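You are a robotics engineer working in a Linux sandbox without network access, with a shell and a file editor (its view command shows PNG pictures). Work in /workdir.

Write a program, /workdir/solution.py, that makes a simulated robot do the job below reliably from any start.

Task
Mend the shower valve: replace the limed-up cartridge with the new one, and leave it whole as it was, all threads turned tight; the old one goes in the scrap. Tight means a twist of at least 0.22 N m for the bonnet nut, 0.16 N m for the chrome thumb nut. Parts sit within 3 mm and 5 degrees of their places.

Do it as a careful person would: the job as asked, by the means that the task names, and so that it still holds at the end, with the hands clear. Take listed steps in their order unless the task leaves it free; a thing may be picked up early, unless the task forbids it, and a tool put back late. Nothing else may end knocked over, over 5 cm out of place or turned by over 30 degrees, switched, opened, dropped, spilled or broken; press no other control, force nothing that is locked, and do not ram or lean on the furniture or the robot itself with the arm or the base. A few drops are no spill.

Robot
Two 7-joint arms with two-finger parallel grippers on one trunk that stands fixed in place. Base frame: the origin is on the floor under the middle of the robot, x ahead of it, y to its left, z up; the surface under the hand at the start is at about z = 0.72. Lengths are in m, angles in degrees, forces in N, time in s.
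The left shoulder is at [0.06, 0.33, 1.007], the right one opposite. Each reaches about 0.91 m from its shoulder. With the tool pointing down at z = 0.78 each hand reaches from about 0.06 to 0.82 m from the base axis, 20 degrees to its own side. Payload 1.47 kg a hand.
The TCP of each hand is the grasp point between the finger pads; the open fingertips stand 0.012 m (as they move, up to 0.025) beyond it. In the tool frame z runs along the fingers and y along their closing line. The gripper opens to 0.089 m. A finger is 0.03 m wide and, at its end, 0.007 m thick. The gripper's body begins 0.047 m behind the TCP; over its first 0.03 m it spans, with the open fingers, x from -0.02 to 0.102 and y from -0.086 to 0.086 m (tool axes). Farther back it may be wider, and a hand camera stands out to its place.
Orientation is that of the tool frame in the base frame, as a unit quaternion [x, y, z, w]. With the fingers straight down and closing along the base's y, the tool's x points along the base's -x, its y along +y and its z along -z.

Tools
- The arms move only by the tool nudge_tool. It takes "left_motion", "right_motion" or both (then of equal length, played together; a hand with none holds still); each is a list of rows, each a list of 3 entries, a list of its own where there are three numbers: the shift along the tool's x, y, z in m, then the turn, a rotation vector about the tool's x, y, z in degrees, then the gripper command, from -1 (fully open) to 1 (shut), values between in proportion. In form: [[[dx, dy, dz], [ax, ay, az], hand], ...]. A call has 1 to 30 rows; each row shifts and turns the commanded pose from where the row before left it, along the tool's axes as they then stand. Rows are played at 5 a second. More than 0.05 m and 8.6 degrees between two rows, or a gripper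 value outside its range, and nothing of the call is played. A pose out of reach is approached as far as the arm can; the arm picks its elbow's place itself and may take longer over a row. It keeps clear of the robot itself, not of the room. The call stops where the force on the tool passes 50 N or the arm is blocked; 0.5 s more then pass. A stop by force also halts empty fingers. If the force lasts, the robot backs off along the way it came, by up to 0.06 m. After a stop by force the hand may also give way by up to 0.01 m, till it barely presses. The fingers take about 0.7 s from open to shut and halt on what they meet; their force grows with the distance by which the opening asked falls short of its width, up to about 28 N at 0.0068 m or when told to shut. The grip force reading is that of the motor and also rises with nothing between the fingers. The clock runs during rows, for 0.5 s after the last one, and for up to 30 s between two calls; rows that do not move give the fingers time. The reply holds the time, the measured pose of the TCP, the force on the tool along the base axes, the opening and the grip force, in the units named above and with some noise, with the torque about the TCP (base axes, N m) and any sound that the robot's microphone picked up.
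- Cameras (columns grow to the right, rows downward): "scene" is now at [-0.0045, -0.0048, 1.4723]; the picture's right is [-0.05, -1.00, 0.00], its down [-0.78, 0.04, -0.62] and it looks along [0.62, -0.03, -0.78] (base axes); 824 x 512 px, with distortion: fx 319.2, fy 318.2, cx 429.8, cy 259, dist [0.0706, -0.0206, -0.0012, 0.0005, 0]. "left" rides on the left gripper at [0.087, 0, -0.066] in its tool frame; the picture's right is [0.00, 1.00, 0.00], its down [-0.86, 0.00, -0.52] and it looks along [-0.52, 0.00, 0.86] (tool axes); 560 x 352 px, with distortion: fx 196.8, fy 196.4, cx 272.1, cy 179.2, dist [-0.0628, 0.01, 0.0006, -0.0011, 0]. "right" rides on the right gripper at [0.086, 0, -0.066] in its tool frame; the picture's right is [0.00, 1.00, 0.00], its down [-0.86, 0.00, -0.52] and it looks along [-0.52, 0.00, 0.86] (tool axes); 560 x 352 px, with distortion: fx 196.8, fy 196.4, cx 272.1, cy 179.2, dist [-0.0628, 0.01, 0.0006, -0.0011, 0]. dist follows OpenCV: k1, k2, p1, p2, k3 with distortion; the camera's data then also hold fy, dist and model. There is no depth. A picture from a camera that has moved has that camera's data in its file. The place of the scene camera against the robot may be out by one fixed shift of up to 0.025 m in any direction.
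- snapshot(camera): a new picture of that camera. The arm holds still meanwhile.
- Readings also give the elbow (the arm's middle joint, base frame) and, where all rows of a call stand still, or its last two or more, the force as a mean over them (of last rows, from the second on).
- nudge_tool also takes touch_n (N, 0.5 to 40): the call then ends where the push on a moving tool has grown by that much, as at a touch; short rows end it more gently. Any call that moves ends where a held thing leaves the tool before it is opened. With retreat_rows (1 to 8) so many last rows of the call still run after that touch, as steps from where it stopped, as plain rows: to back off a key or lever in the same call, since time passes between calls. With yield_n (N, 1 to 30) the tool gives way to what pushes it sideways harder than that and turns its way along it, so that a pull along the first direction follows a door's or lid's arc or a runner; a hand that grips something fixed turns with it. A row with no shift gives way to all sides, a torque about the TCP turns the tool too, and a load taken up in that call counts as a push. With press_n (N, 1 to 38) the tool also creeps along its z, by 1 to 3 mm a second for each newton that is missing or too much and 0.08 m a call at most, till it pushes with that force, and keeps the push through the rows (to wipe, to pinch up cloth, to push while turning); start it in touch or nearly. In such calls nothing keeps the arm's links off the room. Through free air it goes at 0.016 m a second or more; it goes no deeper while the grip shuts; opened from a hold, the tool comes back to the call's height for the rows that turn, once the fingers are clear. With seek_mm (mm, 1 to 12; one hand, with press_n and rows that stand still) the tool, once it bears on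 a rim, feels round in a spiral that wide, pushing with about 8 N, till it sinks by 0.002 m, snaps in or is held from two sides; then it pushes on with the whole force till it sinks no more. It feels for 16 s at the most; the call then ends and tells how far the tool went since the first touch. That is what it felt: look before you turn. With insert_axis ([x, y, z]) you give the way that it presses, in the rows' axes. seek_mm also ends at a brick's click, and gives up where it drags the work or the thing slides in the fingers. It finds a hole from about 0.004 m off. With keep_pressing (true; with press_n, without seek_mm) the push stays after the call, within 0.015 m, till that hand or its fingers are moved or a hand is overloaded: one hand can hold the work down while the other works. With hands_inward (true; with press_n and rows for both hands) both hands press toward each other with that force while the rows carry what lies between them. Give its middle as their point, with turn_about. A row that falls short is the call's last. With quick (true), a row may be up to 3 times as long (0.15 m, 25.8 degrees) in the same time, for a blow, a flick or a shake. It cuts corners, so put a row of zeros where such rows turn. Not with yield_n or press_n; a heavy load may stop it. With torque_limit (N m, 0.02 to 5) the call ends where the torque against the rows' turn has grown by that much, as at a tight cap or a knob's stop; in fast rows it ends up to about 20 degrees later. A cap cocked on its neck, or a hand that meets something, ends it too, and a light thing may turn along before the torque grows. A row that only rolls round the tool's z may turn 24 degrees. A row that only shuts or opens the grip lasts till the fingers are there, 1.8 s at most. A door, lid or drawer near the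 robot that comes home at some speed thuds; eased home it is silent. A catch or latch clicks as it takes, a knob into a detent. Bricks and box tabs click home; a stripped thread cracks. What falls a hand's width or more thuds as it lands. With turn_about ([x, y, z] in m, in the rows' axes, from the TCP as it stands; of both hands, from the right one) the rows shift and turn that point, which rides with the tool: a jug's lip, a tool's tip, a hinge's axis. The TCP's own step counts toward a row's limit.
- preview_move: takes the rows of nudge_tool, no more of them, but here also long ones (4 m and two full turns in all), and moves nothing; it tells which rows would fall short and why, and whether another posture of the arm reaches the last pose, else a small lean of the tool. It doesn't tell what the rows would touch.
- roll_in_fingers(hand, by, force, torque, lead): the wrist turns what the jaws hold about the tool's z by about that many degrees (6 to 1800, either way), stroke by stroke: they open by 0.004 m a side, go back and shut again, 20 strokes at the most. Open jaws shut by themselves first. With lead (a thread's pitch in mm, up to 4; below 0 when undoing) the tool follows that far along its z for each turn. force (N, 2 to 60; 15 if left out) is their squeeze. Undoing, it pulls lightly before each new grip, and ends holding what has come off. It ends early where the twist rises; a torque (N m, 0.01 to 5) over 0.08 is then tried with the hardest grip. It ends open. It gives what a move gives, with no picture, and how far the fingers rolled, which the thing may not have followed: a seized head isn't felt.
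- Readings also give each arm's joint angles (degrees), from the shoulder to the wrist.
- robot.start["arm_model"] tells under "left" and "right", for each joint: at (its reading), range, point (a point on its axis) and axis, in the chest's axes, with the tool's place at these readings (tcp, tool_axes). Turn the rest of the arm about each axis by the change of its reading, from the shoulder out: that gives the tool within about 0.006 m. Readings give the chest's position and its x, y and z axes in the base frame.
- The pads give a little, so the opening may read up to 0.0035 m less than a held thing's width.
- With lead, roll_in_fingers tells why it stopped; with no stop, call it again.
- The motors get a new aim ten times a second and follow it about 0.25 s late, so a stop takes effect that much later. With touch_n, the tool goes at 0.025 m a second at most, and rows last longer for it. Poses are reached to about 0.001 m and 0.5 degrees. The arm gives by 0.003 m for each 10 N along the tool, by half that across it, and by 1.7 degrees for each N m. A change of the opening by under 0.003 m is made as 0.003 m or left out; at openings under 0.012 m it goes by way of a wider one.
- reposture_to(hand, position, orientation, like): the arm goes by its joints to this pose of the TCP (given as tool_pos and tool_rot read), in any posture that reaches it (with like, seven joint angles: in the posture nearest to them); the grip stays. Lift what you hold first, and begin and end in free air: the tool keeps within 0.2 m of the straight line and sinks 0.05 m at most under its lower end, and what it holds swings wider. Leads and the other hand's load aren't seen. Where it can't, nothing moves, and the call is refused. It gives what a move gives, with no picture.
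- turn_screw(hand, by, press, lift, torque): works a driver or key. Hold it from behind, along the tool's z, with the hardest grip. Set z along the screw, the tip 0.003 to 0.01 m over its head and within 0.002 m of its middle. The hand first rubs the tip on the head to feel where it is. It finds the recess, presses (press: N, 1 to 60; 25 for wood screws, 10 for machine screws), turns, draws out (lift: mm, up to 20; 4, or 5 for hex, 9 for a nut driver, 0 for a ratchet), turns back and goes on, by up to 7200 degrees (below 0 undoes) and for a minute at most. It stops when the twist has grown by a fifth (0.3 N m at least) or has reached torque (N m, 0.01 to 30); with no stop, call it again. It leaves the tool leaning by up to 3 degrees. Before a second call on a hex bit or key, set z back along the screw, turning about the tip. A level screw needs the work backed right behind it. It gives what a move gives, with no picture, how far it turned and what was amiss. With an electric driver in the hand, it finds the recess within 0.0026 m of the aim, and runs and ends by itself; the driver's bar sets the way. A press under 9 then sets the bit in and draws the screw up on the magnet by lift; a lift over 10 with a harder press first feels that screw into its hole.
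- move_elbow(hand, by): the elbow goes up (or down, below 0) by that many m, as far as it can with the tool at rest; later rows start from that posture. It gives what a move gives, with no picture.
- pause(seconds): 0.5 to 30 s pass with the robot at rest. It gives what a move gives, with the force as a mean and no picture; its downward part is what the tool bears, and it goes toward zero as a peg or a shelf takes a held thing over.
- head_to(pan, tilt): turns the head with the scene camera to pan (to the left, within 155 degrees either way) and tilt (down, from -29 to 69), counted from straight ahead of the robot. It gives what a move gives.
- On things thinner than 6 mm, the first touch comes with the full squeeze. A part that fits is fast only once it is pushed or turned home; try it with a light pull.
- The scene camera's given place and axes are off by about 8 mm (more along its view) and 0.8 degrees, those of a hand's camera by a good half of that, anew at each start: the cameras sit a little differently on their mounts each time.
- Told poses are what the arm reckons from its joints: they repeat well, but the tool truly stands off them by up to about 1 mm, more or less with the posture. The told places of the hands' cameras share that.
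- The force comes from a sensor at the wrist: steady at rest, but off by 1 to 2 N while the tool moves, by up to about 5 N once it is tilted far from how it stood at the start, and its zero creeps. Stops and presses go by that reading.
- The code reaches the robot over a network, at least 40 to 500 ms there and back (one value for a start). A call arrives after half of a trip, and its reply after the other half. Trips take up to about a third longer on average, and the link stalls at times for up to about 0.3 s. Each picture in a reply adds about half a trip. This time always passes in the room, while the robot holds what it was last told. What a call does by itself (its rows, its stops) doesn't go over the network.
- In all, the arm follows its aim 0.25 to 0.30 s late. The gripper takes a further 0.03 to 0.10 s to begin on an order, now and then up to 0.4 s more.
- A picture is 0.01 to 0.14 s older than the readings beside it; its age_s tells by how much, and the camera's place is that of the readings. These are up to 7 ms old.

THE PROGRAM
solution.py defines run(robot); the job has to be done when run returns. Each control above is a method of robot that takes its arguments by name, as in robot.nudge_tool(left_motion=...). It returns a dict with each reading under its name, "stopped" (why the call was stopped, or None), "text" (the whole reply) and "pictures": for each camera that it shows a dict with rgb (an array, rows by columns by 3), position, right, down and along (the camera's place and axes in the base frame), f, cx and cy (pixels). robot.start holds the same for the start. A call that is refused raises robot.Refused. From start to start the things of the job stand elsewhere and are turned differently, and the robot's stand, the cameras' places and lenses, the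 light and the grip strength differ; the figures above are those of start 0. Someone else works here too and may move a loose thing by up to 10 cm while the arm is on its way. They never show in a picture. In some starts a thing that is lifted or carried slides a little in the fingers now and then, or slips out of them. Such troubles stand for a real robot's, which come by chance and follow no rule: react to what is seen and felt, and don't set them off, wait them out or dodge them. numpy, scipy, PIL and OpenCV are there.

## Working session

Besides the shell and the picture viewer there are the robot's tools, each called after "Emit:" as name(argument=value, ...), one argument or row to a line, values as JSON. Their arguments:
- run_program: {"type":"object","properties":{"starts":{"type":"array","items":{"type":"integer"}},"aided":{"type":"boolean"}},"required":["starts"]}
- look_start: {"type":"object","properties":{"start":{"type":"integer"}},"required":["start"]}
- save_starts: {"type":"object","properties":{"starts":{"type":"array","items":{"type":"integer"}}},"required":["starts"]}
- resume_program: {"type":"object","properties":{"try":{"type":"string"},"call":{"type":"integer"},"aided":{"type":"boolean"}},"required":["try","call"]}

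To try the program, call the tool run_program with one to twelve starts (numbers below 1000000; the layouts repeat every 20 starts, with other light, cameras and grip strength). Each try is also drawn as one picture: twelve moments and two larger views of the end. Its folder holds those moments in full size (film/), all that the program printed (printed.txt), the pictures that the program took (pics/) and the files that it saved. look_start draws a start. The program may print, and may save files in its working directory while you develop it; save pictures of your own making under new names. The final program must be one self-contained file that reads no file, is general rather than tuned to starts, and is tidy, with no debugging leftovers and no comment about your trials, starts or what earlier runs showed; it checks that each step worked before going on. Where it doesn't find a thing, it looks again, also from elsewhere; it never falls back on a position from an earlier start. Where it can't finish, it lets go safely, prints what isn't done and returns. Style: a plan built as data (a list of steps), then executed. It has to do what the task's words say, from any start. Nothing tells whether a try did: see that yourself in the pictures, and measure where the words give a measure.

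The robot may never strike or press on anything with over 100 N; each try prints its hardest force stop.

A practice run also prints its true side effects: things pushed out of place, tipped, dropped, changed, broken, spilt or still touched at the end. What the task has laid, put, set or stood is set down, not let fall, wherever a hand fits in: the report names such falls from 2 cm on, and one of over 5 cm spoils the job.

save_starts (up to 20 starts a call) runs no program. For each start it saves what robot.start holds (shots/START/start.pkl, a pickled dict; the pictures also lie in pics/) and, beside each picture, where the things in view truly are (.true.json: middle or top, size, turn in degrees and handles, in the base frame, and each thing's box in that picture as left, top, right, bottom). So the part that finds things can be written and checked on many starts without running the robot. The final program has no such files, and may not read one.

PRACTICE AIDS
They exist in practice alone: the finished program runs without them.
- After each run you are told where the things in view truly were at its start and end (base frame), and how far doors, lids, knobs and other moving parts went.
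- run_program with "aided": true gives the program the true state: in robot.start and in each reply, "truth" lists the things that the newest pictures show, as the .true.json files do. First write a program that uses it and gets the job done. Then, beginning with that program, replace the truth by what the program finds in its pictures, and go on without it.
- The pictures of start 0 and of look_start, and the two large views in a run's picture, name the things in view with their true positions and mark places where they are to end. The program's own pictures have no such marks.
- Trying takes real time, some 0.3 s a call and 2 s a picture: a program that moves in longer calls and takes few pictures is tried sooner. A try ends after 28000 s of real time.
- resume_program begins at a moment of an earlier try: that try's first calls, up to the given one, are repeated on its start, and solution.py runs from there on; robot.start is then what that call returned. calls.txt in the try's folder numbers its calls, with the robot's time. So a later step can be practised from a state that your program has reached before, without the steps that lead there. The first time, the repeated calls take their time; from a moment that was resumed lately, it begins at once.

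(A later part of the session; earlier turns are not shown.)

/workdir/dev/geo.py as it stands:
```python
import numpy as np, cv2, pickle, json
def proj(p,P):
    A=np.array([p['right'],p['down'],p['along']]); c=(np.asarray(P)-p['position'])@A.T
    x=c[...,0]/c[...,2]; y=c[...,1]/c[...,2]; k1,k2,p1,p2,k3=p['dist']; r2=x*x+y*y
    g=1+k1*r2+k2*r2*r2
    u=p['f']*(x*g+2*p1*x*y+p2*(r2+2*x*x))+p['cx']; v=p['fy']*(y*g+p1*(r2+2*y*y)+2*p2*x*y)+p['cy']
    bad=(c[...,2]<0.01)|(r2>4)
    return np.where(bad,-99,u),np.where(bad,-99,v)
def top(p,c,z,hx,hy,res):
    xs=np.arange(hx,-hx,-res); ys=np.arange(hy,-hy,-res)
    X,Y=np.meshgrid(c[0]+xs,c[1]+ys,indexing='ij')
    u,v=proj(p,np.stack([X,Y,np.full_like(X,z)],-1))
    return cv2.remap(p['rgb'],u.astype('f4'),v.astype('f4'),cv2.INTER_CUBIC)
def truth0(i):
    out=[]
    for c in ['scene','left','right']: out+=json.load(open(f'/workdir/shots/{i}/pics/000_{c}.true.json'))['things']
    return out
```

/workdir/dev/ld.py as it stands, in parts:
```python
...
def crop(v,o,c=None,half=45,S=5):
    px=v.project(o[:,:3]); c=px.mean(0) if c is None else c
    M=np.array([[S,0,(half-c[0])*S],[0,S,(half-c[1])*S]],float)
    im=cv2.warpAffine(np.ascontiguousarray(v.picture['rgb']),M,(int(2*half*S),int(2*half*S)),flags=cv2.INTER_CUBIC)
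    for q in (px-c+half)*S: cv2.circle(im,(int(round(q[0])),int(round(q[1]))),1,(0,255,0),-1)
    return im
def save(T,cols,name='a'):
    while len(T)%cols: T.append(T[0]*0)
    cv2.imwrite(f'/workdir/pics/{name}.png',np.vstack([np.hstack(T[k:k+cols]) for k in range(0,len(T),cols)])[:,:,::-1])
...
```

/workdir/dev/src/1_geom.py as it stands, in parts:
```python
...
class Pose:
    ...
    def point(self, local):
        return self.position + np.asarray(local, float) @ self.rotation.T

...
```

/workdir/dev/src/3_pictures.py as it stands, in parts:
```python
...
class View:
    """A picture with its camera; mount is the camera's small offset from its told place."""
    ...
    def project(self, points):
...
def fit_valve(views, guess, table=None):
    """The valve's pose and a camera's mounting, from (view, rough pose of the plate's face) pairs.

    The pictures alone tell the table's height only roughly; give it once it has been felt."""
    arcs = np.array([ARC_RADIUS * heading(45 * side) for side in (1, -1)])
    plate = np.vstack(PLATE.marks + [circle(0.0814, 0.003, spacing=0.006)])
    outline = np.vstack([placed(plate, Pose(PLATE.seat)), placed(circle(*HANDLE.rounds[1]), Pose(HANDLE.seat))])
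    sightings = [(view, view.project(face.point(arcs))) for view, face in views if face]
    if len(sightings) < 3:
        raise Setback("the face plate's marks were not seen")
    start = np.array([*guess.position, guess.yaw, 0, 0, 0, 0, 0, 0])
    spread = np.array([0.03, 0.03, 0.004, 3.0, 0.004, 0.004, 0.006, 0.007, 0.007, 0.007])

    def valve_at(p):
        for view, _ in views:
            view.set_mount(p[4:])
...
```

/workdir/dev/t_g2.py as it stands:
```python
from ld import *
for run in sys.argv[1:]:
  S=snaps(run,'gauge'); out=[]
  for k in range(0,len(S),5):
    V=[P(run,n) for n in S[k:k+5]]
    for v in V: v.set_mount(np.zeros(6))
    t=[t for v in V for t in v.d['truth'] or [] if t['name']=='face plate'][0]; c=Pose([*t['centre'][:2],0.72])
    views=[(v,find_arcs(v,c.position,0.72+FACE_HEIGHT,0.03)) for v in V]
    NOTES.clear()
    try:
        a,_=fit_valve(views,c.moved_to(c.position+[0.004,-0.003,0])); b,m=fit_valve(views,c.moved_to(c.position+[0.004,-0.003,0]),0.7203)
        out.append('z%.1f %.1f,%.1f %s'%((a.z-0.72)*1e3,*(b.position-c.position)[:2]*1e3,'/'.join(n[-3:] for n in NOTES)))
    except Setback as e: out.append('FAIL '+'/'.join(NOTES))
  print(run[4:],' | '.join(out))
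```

View /workdir/pics/a.png

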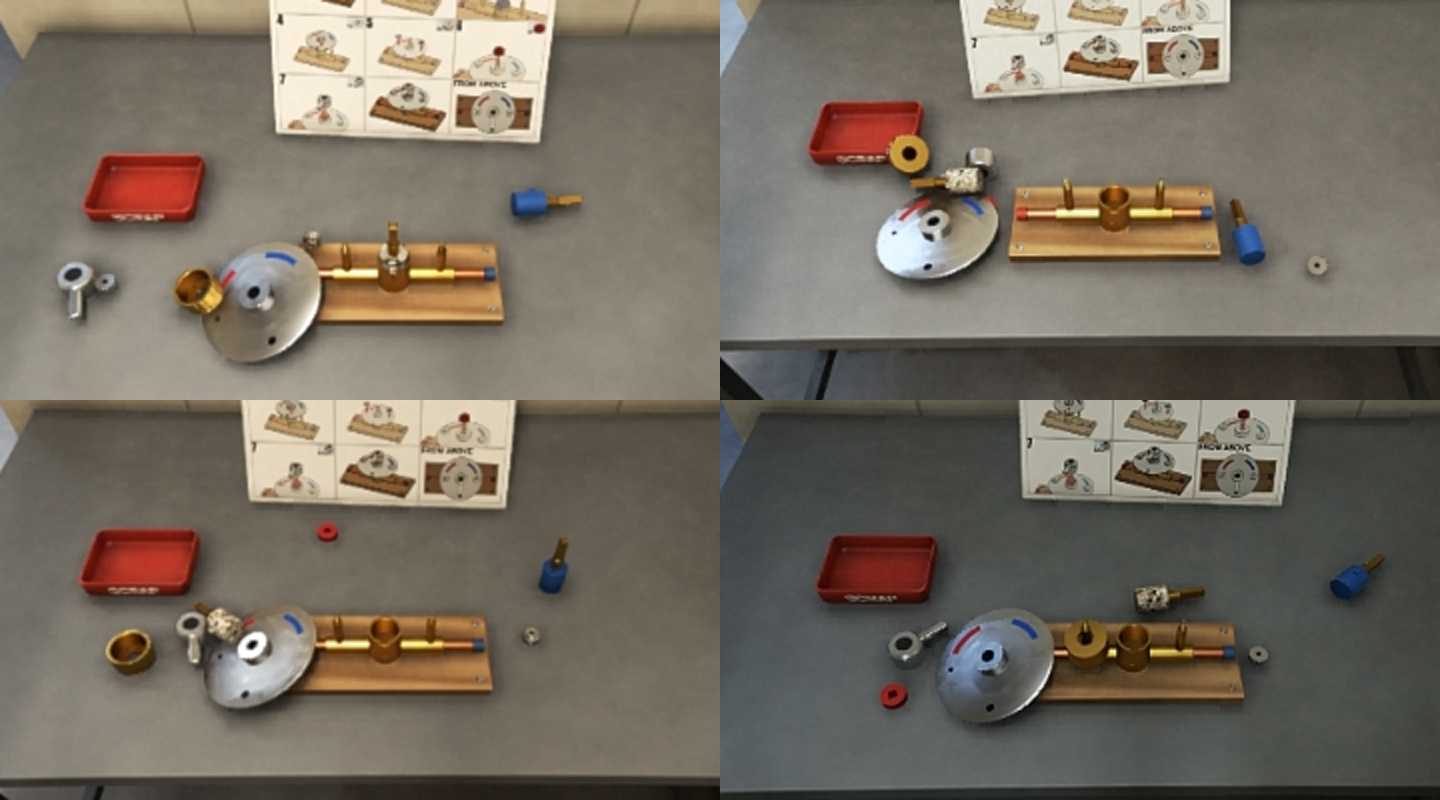

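```bash
cd /workdir/dev && python3 - <<'E'
def sub(path, old, new):
    s=open(path).read(); assert s.count(old)==1,(path,old,s.count(old)); open(path,'w').write(s.replace(old,new))
P='src/3_pictures.py'
sub(P,"sightings = [(view, view.project(face.point(arcs))) for view, face in views if face]","sightings = [(view, View(view.picture).project(face.point(arcs))) for view, face in views if face]")
E
python3 t_g2.py 019_start47 019_start34 015_start31
cat > t_v.py <<'E'
from ld import *
T=[]
for n in (290,292,294):
    v=P('019_start33',n); c=v.project(np.array([0.402,0.456,0.733])); T.append(cv2.resize(v.picture['rgb'][:,104:456],(480,480),interpolation=cv2.INTER_CUBIC))
for n in (290,292,294):
    v=P('019_start33',n); T.append(crop(v,np.array([[0.402,0.456,0.733]]),half=30,S=8))
save(T,3)
E
python3 t_v.py
```

```text
start47 z0.3 -0.0,0.3 .79/.79 | z3.2 0.4,-0.5 .73/.73 | z3.1 0.5,-0.5 .70/.70
start34 z-0.1 0.2,-0.7 .81/.81 | z-0.4 -0.1,-0.8 .79/.79 | z-0.1 -0.0,-0.6 .76/.76
start31 z-5.8 -0.2,-0.5 .82/.82 | z-2.7 -0.5,-0.6 .81/.81
```

View /workdir/pics/a.png

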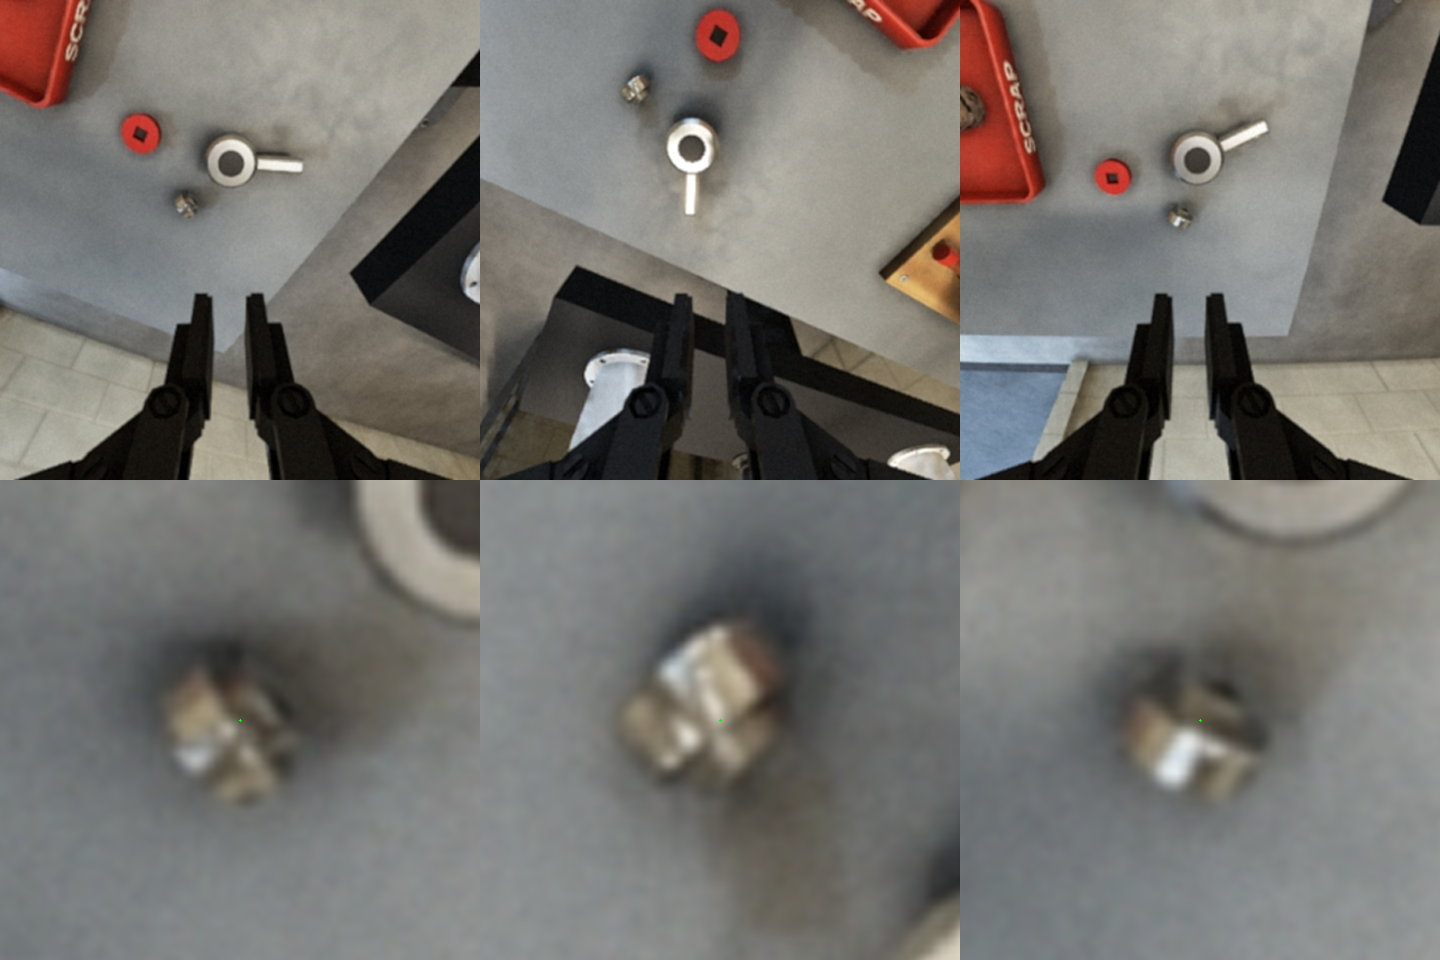

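```bash
cd /workdir/dev; wc -l src/*; cat build.sh; cat src/0_head.py src/1_geom.py src/2_parts.py
```

```text
   26 src/0_head.py
  105 src/1_geom.py
   95 src/2_parts.py
  297 src/3_pictures.py
  154 src/4_arm.py
  478 src/5_job.py
   47 src/6_plan.py
 1202 total
#!/bin/bash
# build.sh [dev [extra python line]]
cd /workdir/dev
cat src/[0-9]_*.py > ../solution.py
if [ "$1" = dev ]; then cat hook.py >> ../solution.py; echo "$2" >> ../solution.py; else sed -i '/^ *note(/d' ../solution.py; fi
python3 -m py_compile ../solution.py && rm -rf ../__pycache__ && wc -l ../solution.py
"""Mends the shower valve: strips it, swaps its cartridge and builds it up again.

Lengths are in m, angles in degrees, forces in N. All frames have z up. A part's frame lies in
the middle of its underside, the valve's on the table under its stem with the lever along -x.
A hand's frame lies at the TCP; its jaws close along y and its camera sits on the -x side.
"""
import re
from dataclasses import dataclass, field, replace

import cv2
import numpy as np
from scipy.ndimage import maximum_filter1d
from scipy.optimize import least_squares
from scipy.spatial.transform import Rotation as Rot

TABLE_HEIGHT = 0.72     # roughly; each hand feels for the exact height
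ATTEMPTS = 6


class Setback(Exception):
    """Something went wrong that a fresh attempt at the step may cure."""


class Trouble(Exception):
    """The job cannot go on."""


# ---------------------------------------------------------------- geometry

def turn_z(degrees):
    return Rot.from_euler("z", degrees, degrees=True).as_matrix()


def heading(degrees):
    return np.array([np.cos(np.radians(degrees)), np.sin(np.radians(degrees)), 0.0])


def bearing(vector):
    return float(np.degrees(np.arctan2(vector[1], vector[0])))


def wrap(degrees, period=360.0):
    return (degrees + period / 2) % period - period / 2


def apart(a, b):
    """The level distance between two points."""
    return float(np.hypot(a[0] - b[0], a[1] - b[1]))


class Pose:
    def __init__(self, position=(0.0, 0.0, 0.0), yaw=0.0, rotation=None):
        self.position = np.array(position, float)
        self.rotation = turn_z(yaw) if rotation is None else rotation

    def __matmul__(self, other):
        return Pose(self.point(other.position), rotation=self.rotation @ other.rotation)

    def point(self, local):
        return self.position + np.asarray(local, float) @ self.rotation.T

    def inverse(self):
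        return Pose(-self.position @ self.rotation, rotation=self.rotation.T)

    def moved_to(self, position):
        return Pose(position, rotation=self.rotation)

    def at_height(self, z):
        return self.moved_to([*self.position[:2], z])

    def raised(self, by):
        return self.at_height(self.z + by)

    def turned(self, by):
        return Pose(self.position, rotation=turn_z(by) @ self.rotation)

    @property
    def z(self):
        return self.position[2]

    @property
    def yaw(self):
        r = self.rotation
        return bearing([r[0, 0] + r[1, 1], r[1, 0] - r[0, 1]])


def circle(radius, z, centre=(0.0, 0.0), start=0.0, end=360.0, spacing=0.002):
    """An outline is an array of rows: a point and the edge's direction there."""
    count = max(12, int(np.radians(end - start) * radius / spacing))
    a = np.radians(start + (end - start) * (np.arange(count) + 0.5) / count)
    return np.stack([centre[0] + radius * np.cos(a), centre[1] + radius * np.sin(a),
                     0 * a + z, -np.sin(a), np.cos(a), 0 * a], axis=1)


def line(start, end, spacing=0.001):
    start, end = np.array(start, float), np.array(end, float)
    length = np.linalg.norm(end - start)
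    count = max(2, int(length / spacing))
    share = (np.arange(count)[:, None] + 0.5) / count
    return np.hstack([start + share * (end - start), np.tile((end - start) / length, (count, 1))])


def placed(outline, pose):
    return np.hstack([pose.point(outline[:, :3]), outline[:, 3:] @ pose.rotation.T])


def square(side, z):
    half, reach = side / 2, side / 2 - 0.0012
    edge = line((half, -reach, z), (half, reach, z), 0.0008)
    return np.vstack([placed(edge, Pose(yaw=90 * k)) for k in range(4)])


def posts(rows, pose):
    """Bodies are sets of upright cylinders; a row holds x, y, the height of one end and the radius."""
    rows = np.array(rows, float).reshape(-1, 4)
    return np.hstack([pose.point(rows[:, :3]), rows[:, 3:]])


def gaps(hanging, standing):
    """The level and upright gaps between cylinders that hang from above and ones that stand on the table."""
    offset = hanging[:, None] - standing[None]
    return np.hypot(offset[..., 0], offset[..., 1]) - hanging[:, None, 3] - standing[None, :, 3], offset[..., 2]


def room_between(hanging, standing):
    return float(np.maximum(*gaps(hanging, standing)).min())


def rise_to_clear(hanging, standing, margin):
    beside, above = gaps(hanging, standing)
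    return margin - float(above[beside < margin].min())

# ---------------------------------------------------------------- the valve and its parts

@dataclass(frozen=True)
class Thread:
    pitch: float    # mm
    length: float   # from where it catches to where it is home
    tight: float    # the twist asked for, N m


@dataclass(frozen=True, eq=False)
class Part:
    name: str
    hand: str
    seat: tuple                 # its place in the valve's frame
    entry: float                # the height of its underside where it first meets the valve
    body: list                  # cylinders, the tallest first
    width: float                # across the grip
    hold: float                 # the height of the TCP in the grip
    colour: str
    rounds: list                # radius and height of circular edges, the top face's outer one first
    marks: list = field(default_factory=list)   # edges that show how it is turned
    top: list = None            # edges that show between the fingers, if not all of these do
    period: float = 360.0       # the turn after which it looks the same
    grips: tuple = tuple(range(0, 360, 15))     # the hand's yaws against it
    aside: tuple = (0.0, 0.0)   # where it is best put down, in the valve's frame
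    thread: Thread = None

    @property
    def height(self):
        return self.body[0][2]

    @property
    def radius(self):
        return max(np.hypot(x, y) + radius for x, y, _, radius in self.body)

    @property
    def outline(self):
        return np.vstack([circle(r, z, spacing=max(0.002, r / 14)) for r, z in self.rounds] + self.marks)


ARC_RADIUS = 0.0615     # of the red and blue arcs on the face plate, 45 degrees to either side of x
FACE_HEIGHT = 0.087     # of that face over the table
BOARD_HEIGHT = 0.02


def plate_marks():
    marks = [circle(0.0057, 0.003, (-0.0647, 0.0), spacing=0.0015)]
    for side in (1, -1):
        marks += [circle(radius, 0.003, start=45 * side - 21, end=45 * side + 21) for radius in (0.0573, 0.0658)]
        marks += [line(*(heading(side * end) * radius + (0, 0, 0.003) for radius in (0.0588, 0.0643)))
                  for end in (22, 68)]
    return marks


def lug_marks():
    sides = [line((-0.0184, y, 0.0355), (-0.021, y, 0.0355), 0.0004) for y in (0.0036, -0.0036)]
    return sides + [line((-0.0215, -0.003, 0.0355), (-0.0215, 0.003, 0.0355), 0.0003)]


HANDLE = Part("handle", "left", seat=(0, 0, 0.115), entry=0.136, width=0.044, hold=0.026, colour="chrome",
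              body=[(0, 0, 0.0304, 0.022), (-0.035, 0, 0.028, 0.012), (-0.053, 0, 0.028, 0.012)],
              rounds=[(0.0185, 0.0302), (0.0109, 0.0304)],
              marks=[line((-0.026, y, 0.025), (-0.058, y, 0.025), 0.002) for y in (0.004, -0.004)]
              + [line((-0.06, -0.003, 0.025), (-0.06, 0.003, 0.025))],
              grips=(0, 15, 30, 150, 165, 180, 195, 210, 330, 345), aside=(-0.04, 0.41))
RING = Part("stop ring", "left", seat=(0, 0, 0.104), entry=0.136, width=0.032, hold=0.0265, colour="red",
            body=[(0, 0, 0.011, 0.016)], rounds=[(0.016, 0.011)], marks=[square(0.0108, 0.011)], period=90,
            aside=(0.045, 0.42))
LEFT_NUT = Part("left thumb nut", "left", seat=(0, 0.06, 0.087), entry=0.099, width=0.024, hold=0.0265,
                colour="chrome", body=[(0, 0, 0.014, 0.012)], rounds=[(0.012, 0.014), (0.0028, 0.014)],
                aside=(-0.04, 0.50), thread=Thread(pitch=1.0, length=0.006, tight=0.16))
RIGHT_NUT = replace(LEFT_NUT, name="right thumb nut", hand="right", seat=(0, -0.06, 0.087), aside=(0.0, -0.26))
PLATE = Part("face plate", "left", seat=(0, 0, 0.084), entry=0.136, width=0.040, hold=0.030, colour="chrome",
             body=[(0, 0, 0.020, 0.020), (0, 0, 0.003, 0.082)],
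             rounds=[(0.020, 0.020), (0.0814, 0.003), (0.0085, 0.020)], marks=plate_marks(),
             top=[circle(0.020, 0.020), circle(0.0085, 0.020)], aside=(-0.01, 0.26))
BONNET = Part("bonnet nut", "left", seat=(0, 0, 0.0545), entry=0.136, width=0.053, hold=0.038, colour="brass",
              body=[(0, 0, 0.029, 0.0265)], rounds=[(0.0262, 0.029), (0.010, 0.029)],
              aside=(0.045, 0.51), thread=Thread(pitch=1.5, length=0.0045, tight=0.22))
NEW_CARTRIDGE = Part("new cartridge", "right", seat=(0, 0, 0.036), entry=0.080, width=0.010, hold=0.095,
                     colour="blue", body=[(0, 0, 0.100, 0.008), (0, 0, 0.043, 0.022)], rounds=[(0.0174, 0.0425)],
                     marks=[square(0.010, 0.098)] + lug_marks(),
                     top=[square(0.008, 0.100), circle(0.0174, 0.0425, spacing=0.004)],
                     grips=(0, 90, 180, 270), aside=(0.0, -0.28))
OLD_CARTRIDGE = replace(NEW_CARTRIDGE, name="old cartridge", hand="left", colour="chrome", aside=(0.0, 0.26))
AS_FOUND = (OLD_CARTRIDGE, BONNET, PLATE, LEFT_NUT, RIGHT_NUT, RING, HANDLE)

VALVE_BODY = ([(0, 0, 0.075, 0.027), (0, 0.06, 0.099, 0.008), (0, -0.06, 0.099, 0.008)]
              + [(0, y, 0.055, 0.02) for y in np.linspace(-0.12, 0.12, 9)]
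              + [(x, y, 0.02, 0.035) for x in (-0.028, 0.028) for y in np.linspace(-0.113, 0.113, 7)])
TRAY_SIZE = (0.11, 0.15)
TRAY_FLOOR = 0.004
TRAY_BODY = [(x, y, 0.03, 0.035) for x in (-0.028, 0.028) for y in (-0.048, 0.0, 0.048)]
```

```bash
cd /workdir/dev; cat src/3_pictures.py
```

```text
# ---------------------------------------------------------------- pictures

class View:
    """A picture with its camera; mount is the camera's small offset from its told place."""

    def __init__(self, picture, mount=np.zeros(6)):
        self.picture = picture
        self.rgb = cv2.GaussianBlur(np.asarray(picture["rgb"], np.float32), (0, 0), 0.6)
        self.slopes = [cv2.Scharr(self.rgb, -1, 1 - k, k) / 32 for k in (0, 1)]
        self.told = np.array([picture[k] for k in ("right", "down", "along")], float)
        self.set_mount(mount)

    def set_mount(self, mount):
        self.position = np.array(self.picture["position"]) + mount[:3] @ self.told
        self.axes = Rot.from_rotvec(mount[3:]).as_matrix() @ self.told

    def project(self, points):
        p = self.picture
        local = (points - self.position) @ self.axes.T
        depth = np.maximum(local[..., 2], 1e-3)
        x, y = local[..., 0] / depth, local[..., 1] / depth
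        k1, k2, p1, p2, k3 = p.get("dist", np.zeros(5))
        r2 = x * x + y * y
        gain = 1 + r2 * (k1 + r2 * (k2 + r2 * k3))
        u = p["f"] * (x * gain + 2 * p1 * x * y + p2 * (r2 + 2 * x * x)) + p["cx"]
        v = p.get("fy", p["f"]) * (y * gain + p1 * (r2 + 2 * y * y) + 2 * p2 * x * y) + p["cy"]
        return np.where((r2 < 3.5)[..., None], np.stack([u, v], axis=-1), -1000.0)

    def shows(self, pixels, margin=3):
        height, width = self.rgb.shape[:2]
        return np.all((pixels > margin) & (pixels < [width - 1 - margin, height - 1 - margin]), axis=-1)

    def plan(self, centre, z, reach, cell):
        """The picture laid out on a level plane: colours, where they are known, and their places."""
        steps = np.arange(-round(reach / cell), round(reach / cell) + 1) * cell
        x, y = np.meshgrid(centre[0] + steps, centre[1] + steps)
        places = np.stack([x, y, np.full_like(x, z)], axis=-1)
        pixels = self.project(places)
        return sample(self.rgb, pixels), self.shows(pixels), places

    def probe(self, outline, steps):
        """The picture's slopes across and along an outline, so many pixels to its side."""
        pixels = self.project(outline[:, :3])
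        along = self.project(outline[:, :3] + 1e-4 * outline[:, 3:]) - pixels
        along /= np.linalg.norm(along, axis=1, keepdims=True) + 1e-9
        normal = along[:, ::-1] * [-1, 1]
        probes = pixels[:, None] + steps[None, :, None] * normal[:, None]
        slope = np.stack([sample(s, probes) for s in self.slopes], axis=-1)
        across, askew = (np.linalg.norm(np.einsum("nsck,nk->nsc", slope, d), axis=-1) for d in (normal, along))
        return pixels, normal, across, askew

    def match(self, outline):
        """How well an outline lies on edges, from -1 to 1."""
        pixels, _, across, askew = self.probe(outline, np.zeros(1))
        return float(np.mean(((across ** 2 - askew ** 2) / (across ** 2 + askew ** 2 + 40))[:, 0] * self.shows(pixels)))

    def edges(self, outline, reach):
        """For each point of an outline: the nearest clear edge, its normal and its strength."""
        steps = np.arange(-reach - 0.5, reach + 0.75, 0.5)
        pixels, normal, across, askew = self.probe(outline, steps)
        before, here, after = across[:, :-2], across[:, 1:-1], across[:, 2:]
        clear = np.maximum(here - askew[:, 1:-1], 0) * ((here >= before) & (here > after))
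        best = np.argmax(np.sqrt(clear) * np.exp(-0.5 * (steps[1:-1] / reach) ** 2), axis=1)
        before, here, after, clear = (a[np.arange(len(best)), best] for a in (before, here, after, clear))
        shift = steps[1:-1][best] + 0.25 * (after - before) / np.maximum(2 * here - before - after, 1e-6)
        strength = np.clip((clear - 1.0) / 5.0, 0, 1) * self.shows(pixels)
        shift = np.where(strength > 0, shift, 0.0)
        return pixels + shift[:, None] * normal, normal, strength


def sample(image, pixels):
    pixels = pixels.astype(np.float32)
    return cv2.remap(image, pixels[..., 0], pixels[..., 1], cv2.INTER_CUBIC, borderMode=cv2.BORDER_REPLICATE)


def fit_edges(lay_out, guess, spread, reaches=(3, 2, 1.5, 1), begin=None):
    """Adjusts parameters until the outlines lie on the pictures' edges.

    lay_out(parameters) gives (view, outline) pairs; spread is how far each parameter may be
    from the guess. Returns the parameters and the share of the outlines that was seen."""
    guess, spread = np.array(guess, float), np.array(spread, float)
    scaled = np.zeros(len(guess)) if begin is None else (begin - guess) / spread

    def misses(x):
        pairs = zip(lay_out(guess + spread * x), found)
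        return np.concatenate([np.sum((view.project(outline[:, :3]) - edge) * normal, axis=1)
                               for (view, outline), (edge, normal, _) in pairs])

    for reach in reaches:
        found = [view.edges(outline, reach) for view, outline in lay_out(guess + spread * scaled)]
        strength = np.concatenate([f[2] for f in found])
        for _ in range(4):
            miss = misses(scaled)
            slope = np.stack([(misses(scaled + 0.01 * e) - miss) / 0.01 for e in np.eye(len(guess))], axis=1)
            weight = strength / (1 + (miss / (0.35 * reach)) ** 2) * (np.abs(slope).max(axis=1) < 1e3)
            scaled -= np.linalg.solve(slope.T @ (slope * weight[:, None]) + np.eye(len(guess)),
                                      slope.T @ (miss * weight) + scaled)
    return guess + spread * scaled, float(np.mean(strength * (np.abs(misses(scaled)) < 0.8)))


def tint(rgb, colour):
    """How strongly each pixel is red, blue or brass, from 0 to 1."""
    r, g, b = np.moveaxis(rgb, -1, 0)
    excess = {"red": r - 1.25 * np.maximum(g, b), "blue": b - 1.2 * r - 0.3 * np.maximum(g - b, 0),
              "brass": np.minimum(r, 1.4 * g) - 1.3 * b}[colour]
    return np.clip(excess / (rgb.max(axis=-1) + 15) / 0.2 - 0.3, 0, 1).astype(np.float32)


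def polar(reach, cell):
    """The distance and bearing of each cell of a square grid from its middle."""
    steps = np.arange(-round(reach / cell), round(reach / cell) + 1) * cell
    x, y = np.meshgrid(steps, steps)
    return np.hypot(x, y), np.degrees(np.arctan2(y, x))


def correlate(image, kernel):
    return cv2.filter2D(image.astype(np.float32), -1, kernel.astype(np.float32), borderType=cv2.BORDER_CONSTANT)


def find_arcs(view, near, z, reach, cell=0.002):
    """Finds the face plate by its red and blue arcs; gives the pose of its face, or None."""
    rgb, known, places = view.plan(near, z, reach + 0.07, cell)
    tints = {side: tint(rgb, colour) * known for side, colour in ((1, "red"), (-1, "blue"))}
    radius, angle = polar(0.08, cell)
    radial = np.abs(radius - ARC_RADIUS)
    best, best_score = None, 0.3
    for yaw in range(0, 360, 4):
        score = 1.0
        for side, marks in tints.items():
            around = np.abs(wrap(angle - yaw - side * 45))
            arc = (radial < 0.004) & (around < 22)
            rim = (radial < 0.015) & (around < 34) & ~((radial < 0.008) & (around < 27))
            score = score * np.sqrt(np.maximum(correlate(marks, arc / arc.sum() - rim / rim.sum()), 0))
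        at = np.unravel_index(np.argmax(score), score.shape)
        if score[at] > best_score:
            best, best_score = Pose(places[at], yaw), score[at]
    return best


def fit_valve(views, guess, table=None):
    """The valve's pose and a camera's mounting, from (view, rough pose of the plate's face) pairs.

    The pictures alone tell the table's height only roughly; give it once it has been felt."""
    arcs = np.array([ARC_RADIUS * heading(45 * side) for side in (1, -1)])
    plate = np.vstack(PLATE.marks + [circle(0.0814, 0.003, spacing=0.006)])
    outline = np.vstack([placed(plate, Pose(PLATE.seat)), placed(circle(*HANDLE.rounds[1]), Pose(HANDLE.seat))])
    sightings = [(view, View(view.picture).project(face.point(arcs))) for view, face in views if face]
    if len(sightings) < 3:
        raise Setback("the face plate's marks were not seen")
    start = np.array([*guess.position, guess.yaw, 0, 0, 0, 0, 0, 0])
    spread = np.array([0.03, 0.03, 0.004, 3.0, 0.004, 0.004, 0.006, 0.007, 0.007, 0.007])

    def valve_at(p):
        for view, _ in views:
            view.set_mount(p[4:])
        return Pose(p[:3], p[3])

    def misses(x):
        points = valve_at(start + spread * x).point(arcs + (0, 0, FACE_HEIGHT))
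        return np.concatenate([x] + [(view.project(points) - pixels).ravel() / 2 for view, pixels in sightings])

    def lay_out(p):
        edges = placed(outline, valve_at(p))
        return [(view, edges) for view, _ in views]

    rough = start + spread * least_squares(misses, np.zeros(10), loss="soft_l1").x
    fit, seen = max((fit_edges(lay_out, start, spread, reaches, rough) for reaches in
                     ((8, 6, 4, 4, 3, 2, 1.5, 1), (4, 4, 3, 3, 2, 1.5, 1))), key=lambda result: result[1])
    if table:
        start[2], spread[2] = table, 0.0002
        fit, seen = fit_edges(lay_out, start, spread, (2, 2, 1.5, 1), fit)
    note(f"valve seen {seen:.2f}")
    if seen < 0.6:
        raise Setback("the face plate's edges were not clear")
    return valve_at(fit), fit[4:]


def patches(mask, places):
    """The places covered by each connected patch of a plan, the largest first."""
    count, labels, stats, _ = cv2.connectedComponentsWithStats(mask.astype(np.uint8))
    order = sorted(range(1, count), key=lambda k: -stats[k, cv2.CC_STAT_AREA])
    return [places[labels == k] for k in order[:8]]


def find_tray(view, near, table, reach):
    """Finds the red scrap tray; gives its pose and whether all of it shows, or None."""
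    rgb, known, places = view.plan(near, table + 0.015, reach, 0.003)
    red = ((tint(rgb, "red") > 0.5) & known).astype(np.uint8)
    for patch in patches(cv2.morphologyEx(red, cv2.MORPH_OPEN, np.ones((3, 3))), places):
        middle, size, yaw = cv2.minAreaRect(patch[:, :2].astype(np.float32))
        if len(patch) * 0.003 ** 2 > 0.2 * np.prod(TRAY_SIZE):
            whole = np.abs(np.sort(size) - TRAY_SIZE).max() < 0.025
            return Pose([*middle, table], yaw + 90 * (size[0] > size[1])), whole
    return None


def find_blue(view, valve, reach):
    """Roughly where the blue cartridge stands clear of the valve, or None."""
    rgb, known, places = view.plan(valve.position, valve.z + 0.025, reach, 0.003)
    for patch in patches((tint(rgb, "blue") > 0.6) & known, places):
        if 0.0006 < len(patch) * 0.003 ** 2 < 0.004:
            return Pose(patch.mean(axis=0)).at_height(valve.z)
    return None


def find_leaflet(view, valve):
    """The white leaflet that leans back behind the valve, as a set of cylinders."""
    cell = 0.005
    rgb, known, places = view.plan(valve.position, valve.z, 0.6, cell)
    local = valve.inverse().point(places)
    light = rgb.min(axis=-1)
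    bare = np.median(light[known & (np.abs(local[..., 0]) < 0.1)])
    sight = (PLATE.seat[2] + PLATE.height) / (view.position[2] - places[..., 2:])
    off_plate = np.linalg.norm((places + sight * (view.position - places) - valve.position)[..., :2], axis=-1) > 0.095
    white = (light > 1.35 * bare) & known & off_plate & (local[..., 0] > 0.08) & (np.abs(local[..., 1]) < 0.45)
    white = cv2.morphologyEx(white.astype(np.uint8), cv2.MORPH_CLOSE, np.ones((3, 3)))
    found = patches(white, places)
    if not found or len(found[0]) * cell ** 2 < 0.01:
        return np.zeros((0, 4))
    hull = cv2.convexHull(found[0][:, :2].astype(np.float32))
    grid = places[::4, ::4].reshape(-1, 3)
    inside = grid[[cv2.pointPolygonTest(hull, (float(x), float(y)), False) >= 0 for x, y, _ in grid]]
    return np.array([(x, y, z + min(0.27, 0.04 + 3 * (x - inside[inside[:, 1] == y, 0].min())), 0.015)
                     for x, y, z in inside])


def likely_places(view, part, near, floor, reach):
    """The places where a picture shows an upright part's circles and colour, the best first."""
    cell, score = 0.0008, 0.0
    for radius, z in reversed(part.rounds):
        rgb, known, places = view.plan(near, floor + z, reach + part.radius, cell)
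        dx, dy = (cv2.Scharr(rgb, -1, 1 - k, k) / 32 for k in (0, 1))
        xx, yy, xy = (np.mean(a * b, axis=-1) for a, b in ((dx, dx), (dy, dy), (dx, dy)))
        weight = known / (xx + yy + 2.0 ** 2)
        distance, angle = polar(radius + 0.003, cell)
        edge = np.exp(-0.5 * ((distance - radius) / 0.0006) ** 2)
        edge /= edge.sum() * len(part.rounds)
        score += (correlate(weight * (xx - yy), edge * np.cos(np.radians(2 * angle)))
                  + correlate(weight * 2 * xy, edge * np.sin(np.radians(2 * angle))))
    face = (distance > 0.55 * radius) & (distance < 0.92 * radius)
    if part.colour == "chrome":
        tinted = np.max([tint(rgb, colour) for colour in ("red", "blue", "brass")], axis=0)
        score *= 1 - correlate(tinted, face / face.sum())
    else:
        score *= correlate(tint(rgb, part.colour), face / face.sum())
    peaks = (score == cv2.dilate(score, np.ones((9, 9)))) & (score > 0.2)
    peaks &= np.abs(places[..., :2] - near[:2]).max(axis=-1) <= reach
    order = np.argsort(-score[peaks])[:4]
    return [(Pose([x, y, floor]), float(s)) for (x, y, _), s in zip(places[peaks][order], score[peaks][order])]


def fit_upright(view, outline, pose, spread=(0.002, 0.002, 3.0)):
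    """Shifts and turns an outline on its level till it fits; gives its pose and the share seen."""
    def at(p):
        return Pose([p[0], p[1], pose.z], p[2])

    fit, seen = fit_edges(lambda p: [(view, placed(outline, at(p)))], [*pose.position[:2], pose.yaw], spread)
    return at(fit), seen


def recognise(view, part, last, reach, taken=()):
    """The pose of a part that stands upright within reach of its last pose, or None, and its score."""
    best, best_score = None, 0.25
    for pose, score in likely_places(view, part, last.position, last.z, reach):
        if any(apart(pose.position, position) < radius for position, radius in taken):
            continue
        if part.marks:
            marks = np.vstack(part.marks)
            yaws = last.yaw + np.arange(-part.period / 2, part.period / 2, 3.0)
            pose = pose.turned(max(yaws, key=lambda yaw: view.match(placed(marks, pose.turned(yaw)))))
        pose, seen = fit_upright(view, part.outline, pose)
        if score * seen > best_score:
            best, best_score = pose, score * seen
    return best, best_score



def find_in_hand(view, part, hand, held):
    """A held part's pose in the hand's frame, given that it may have slid down since; or None."""
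    outline = np.vstack(part.top) if part.top else part.outline

    def shifted(p):
        tipped = Pose([held.position[0], p[0], p[1] - part.hold], rotation=Rot.from_euler("y", p[2], True).as_matrix())
        return tipped @ Pose(yaw=held.yaw)

    def laid(p):
        return placed(outline, hand @ shifted(p))

    deepest = part.height - part.hold + fingertips(part.width)
    guess = max(([y, z, 0] for y in (-0.001, 0, 0.001) for z in np.arange(0.005, -deepest, -0.0005)),
                key=lambda p: view.match(laid(p)))
    spread = (0.001, 0.001, 2.0 if part is HANDLE else 0.01)
    fit, seen = fit_edges(lambda p: [(view, laid(p))], guess, spread, (2, 1.5, 1))
    note(f"in hand {fit.round(4)} seen {seen:.2f}")
    if seen < 0.3:
        return None
    return shifted([0, fit[1] * (abs(fit[1]) > 0.0012), fit[2] * (abs(fit[2]) > 1.7)])
```

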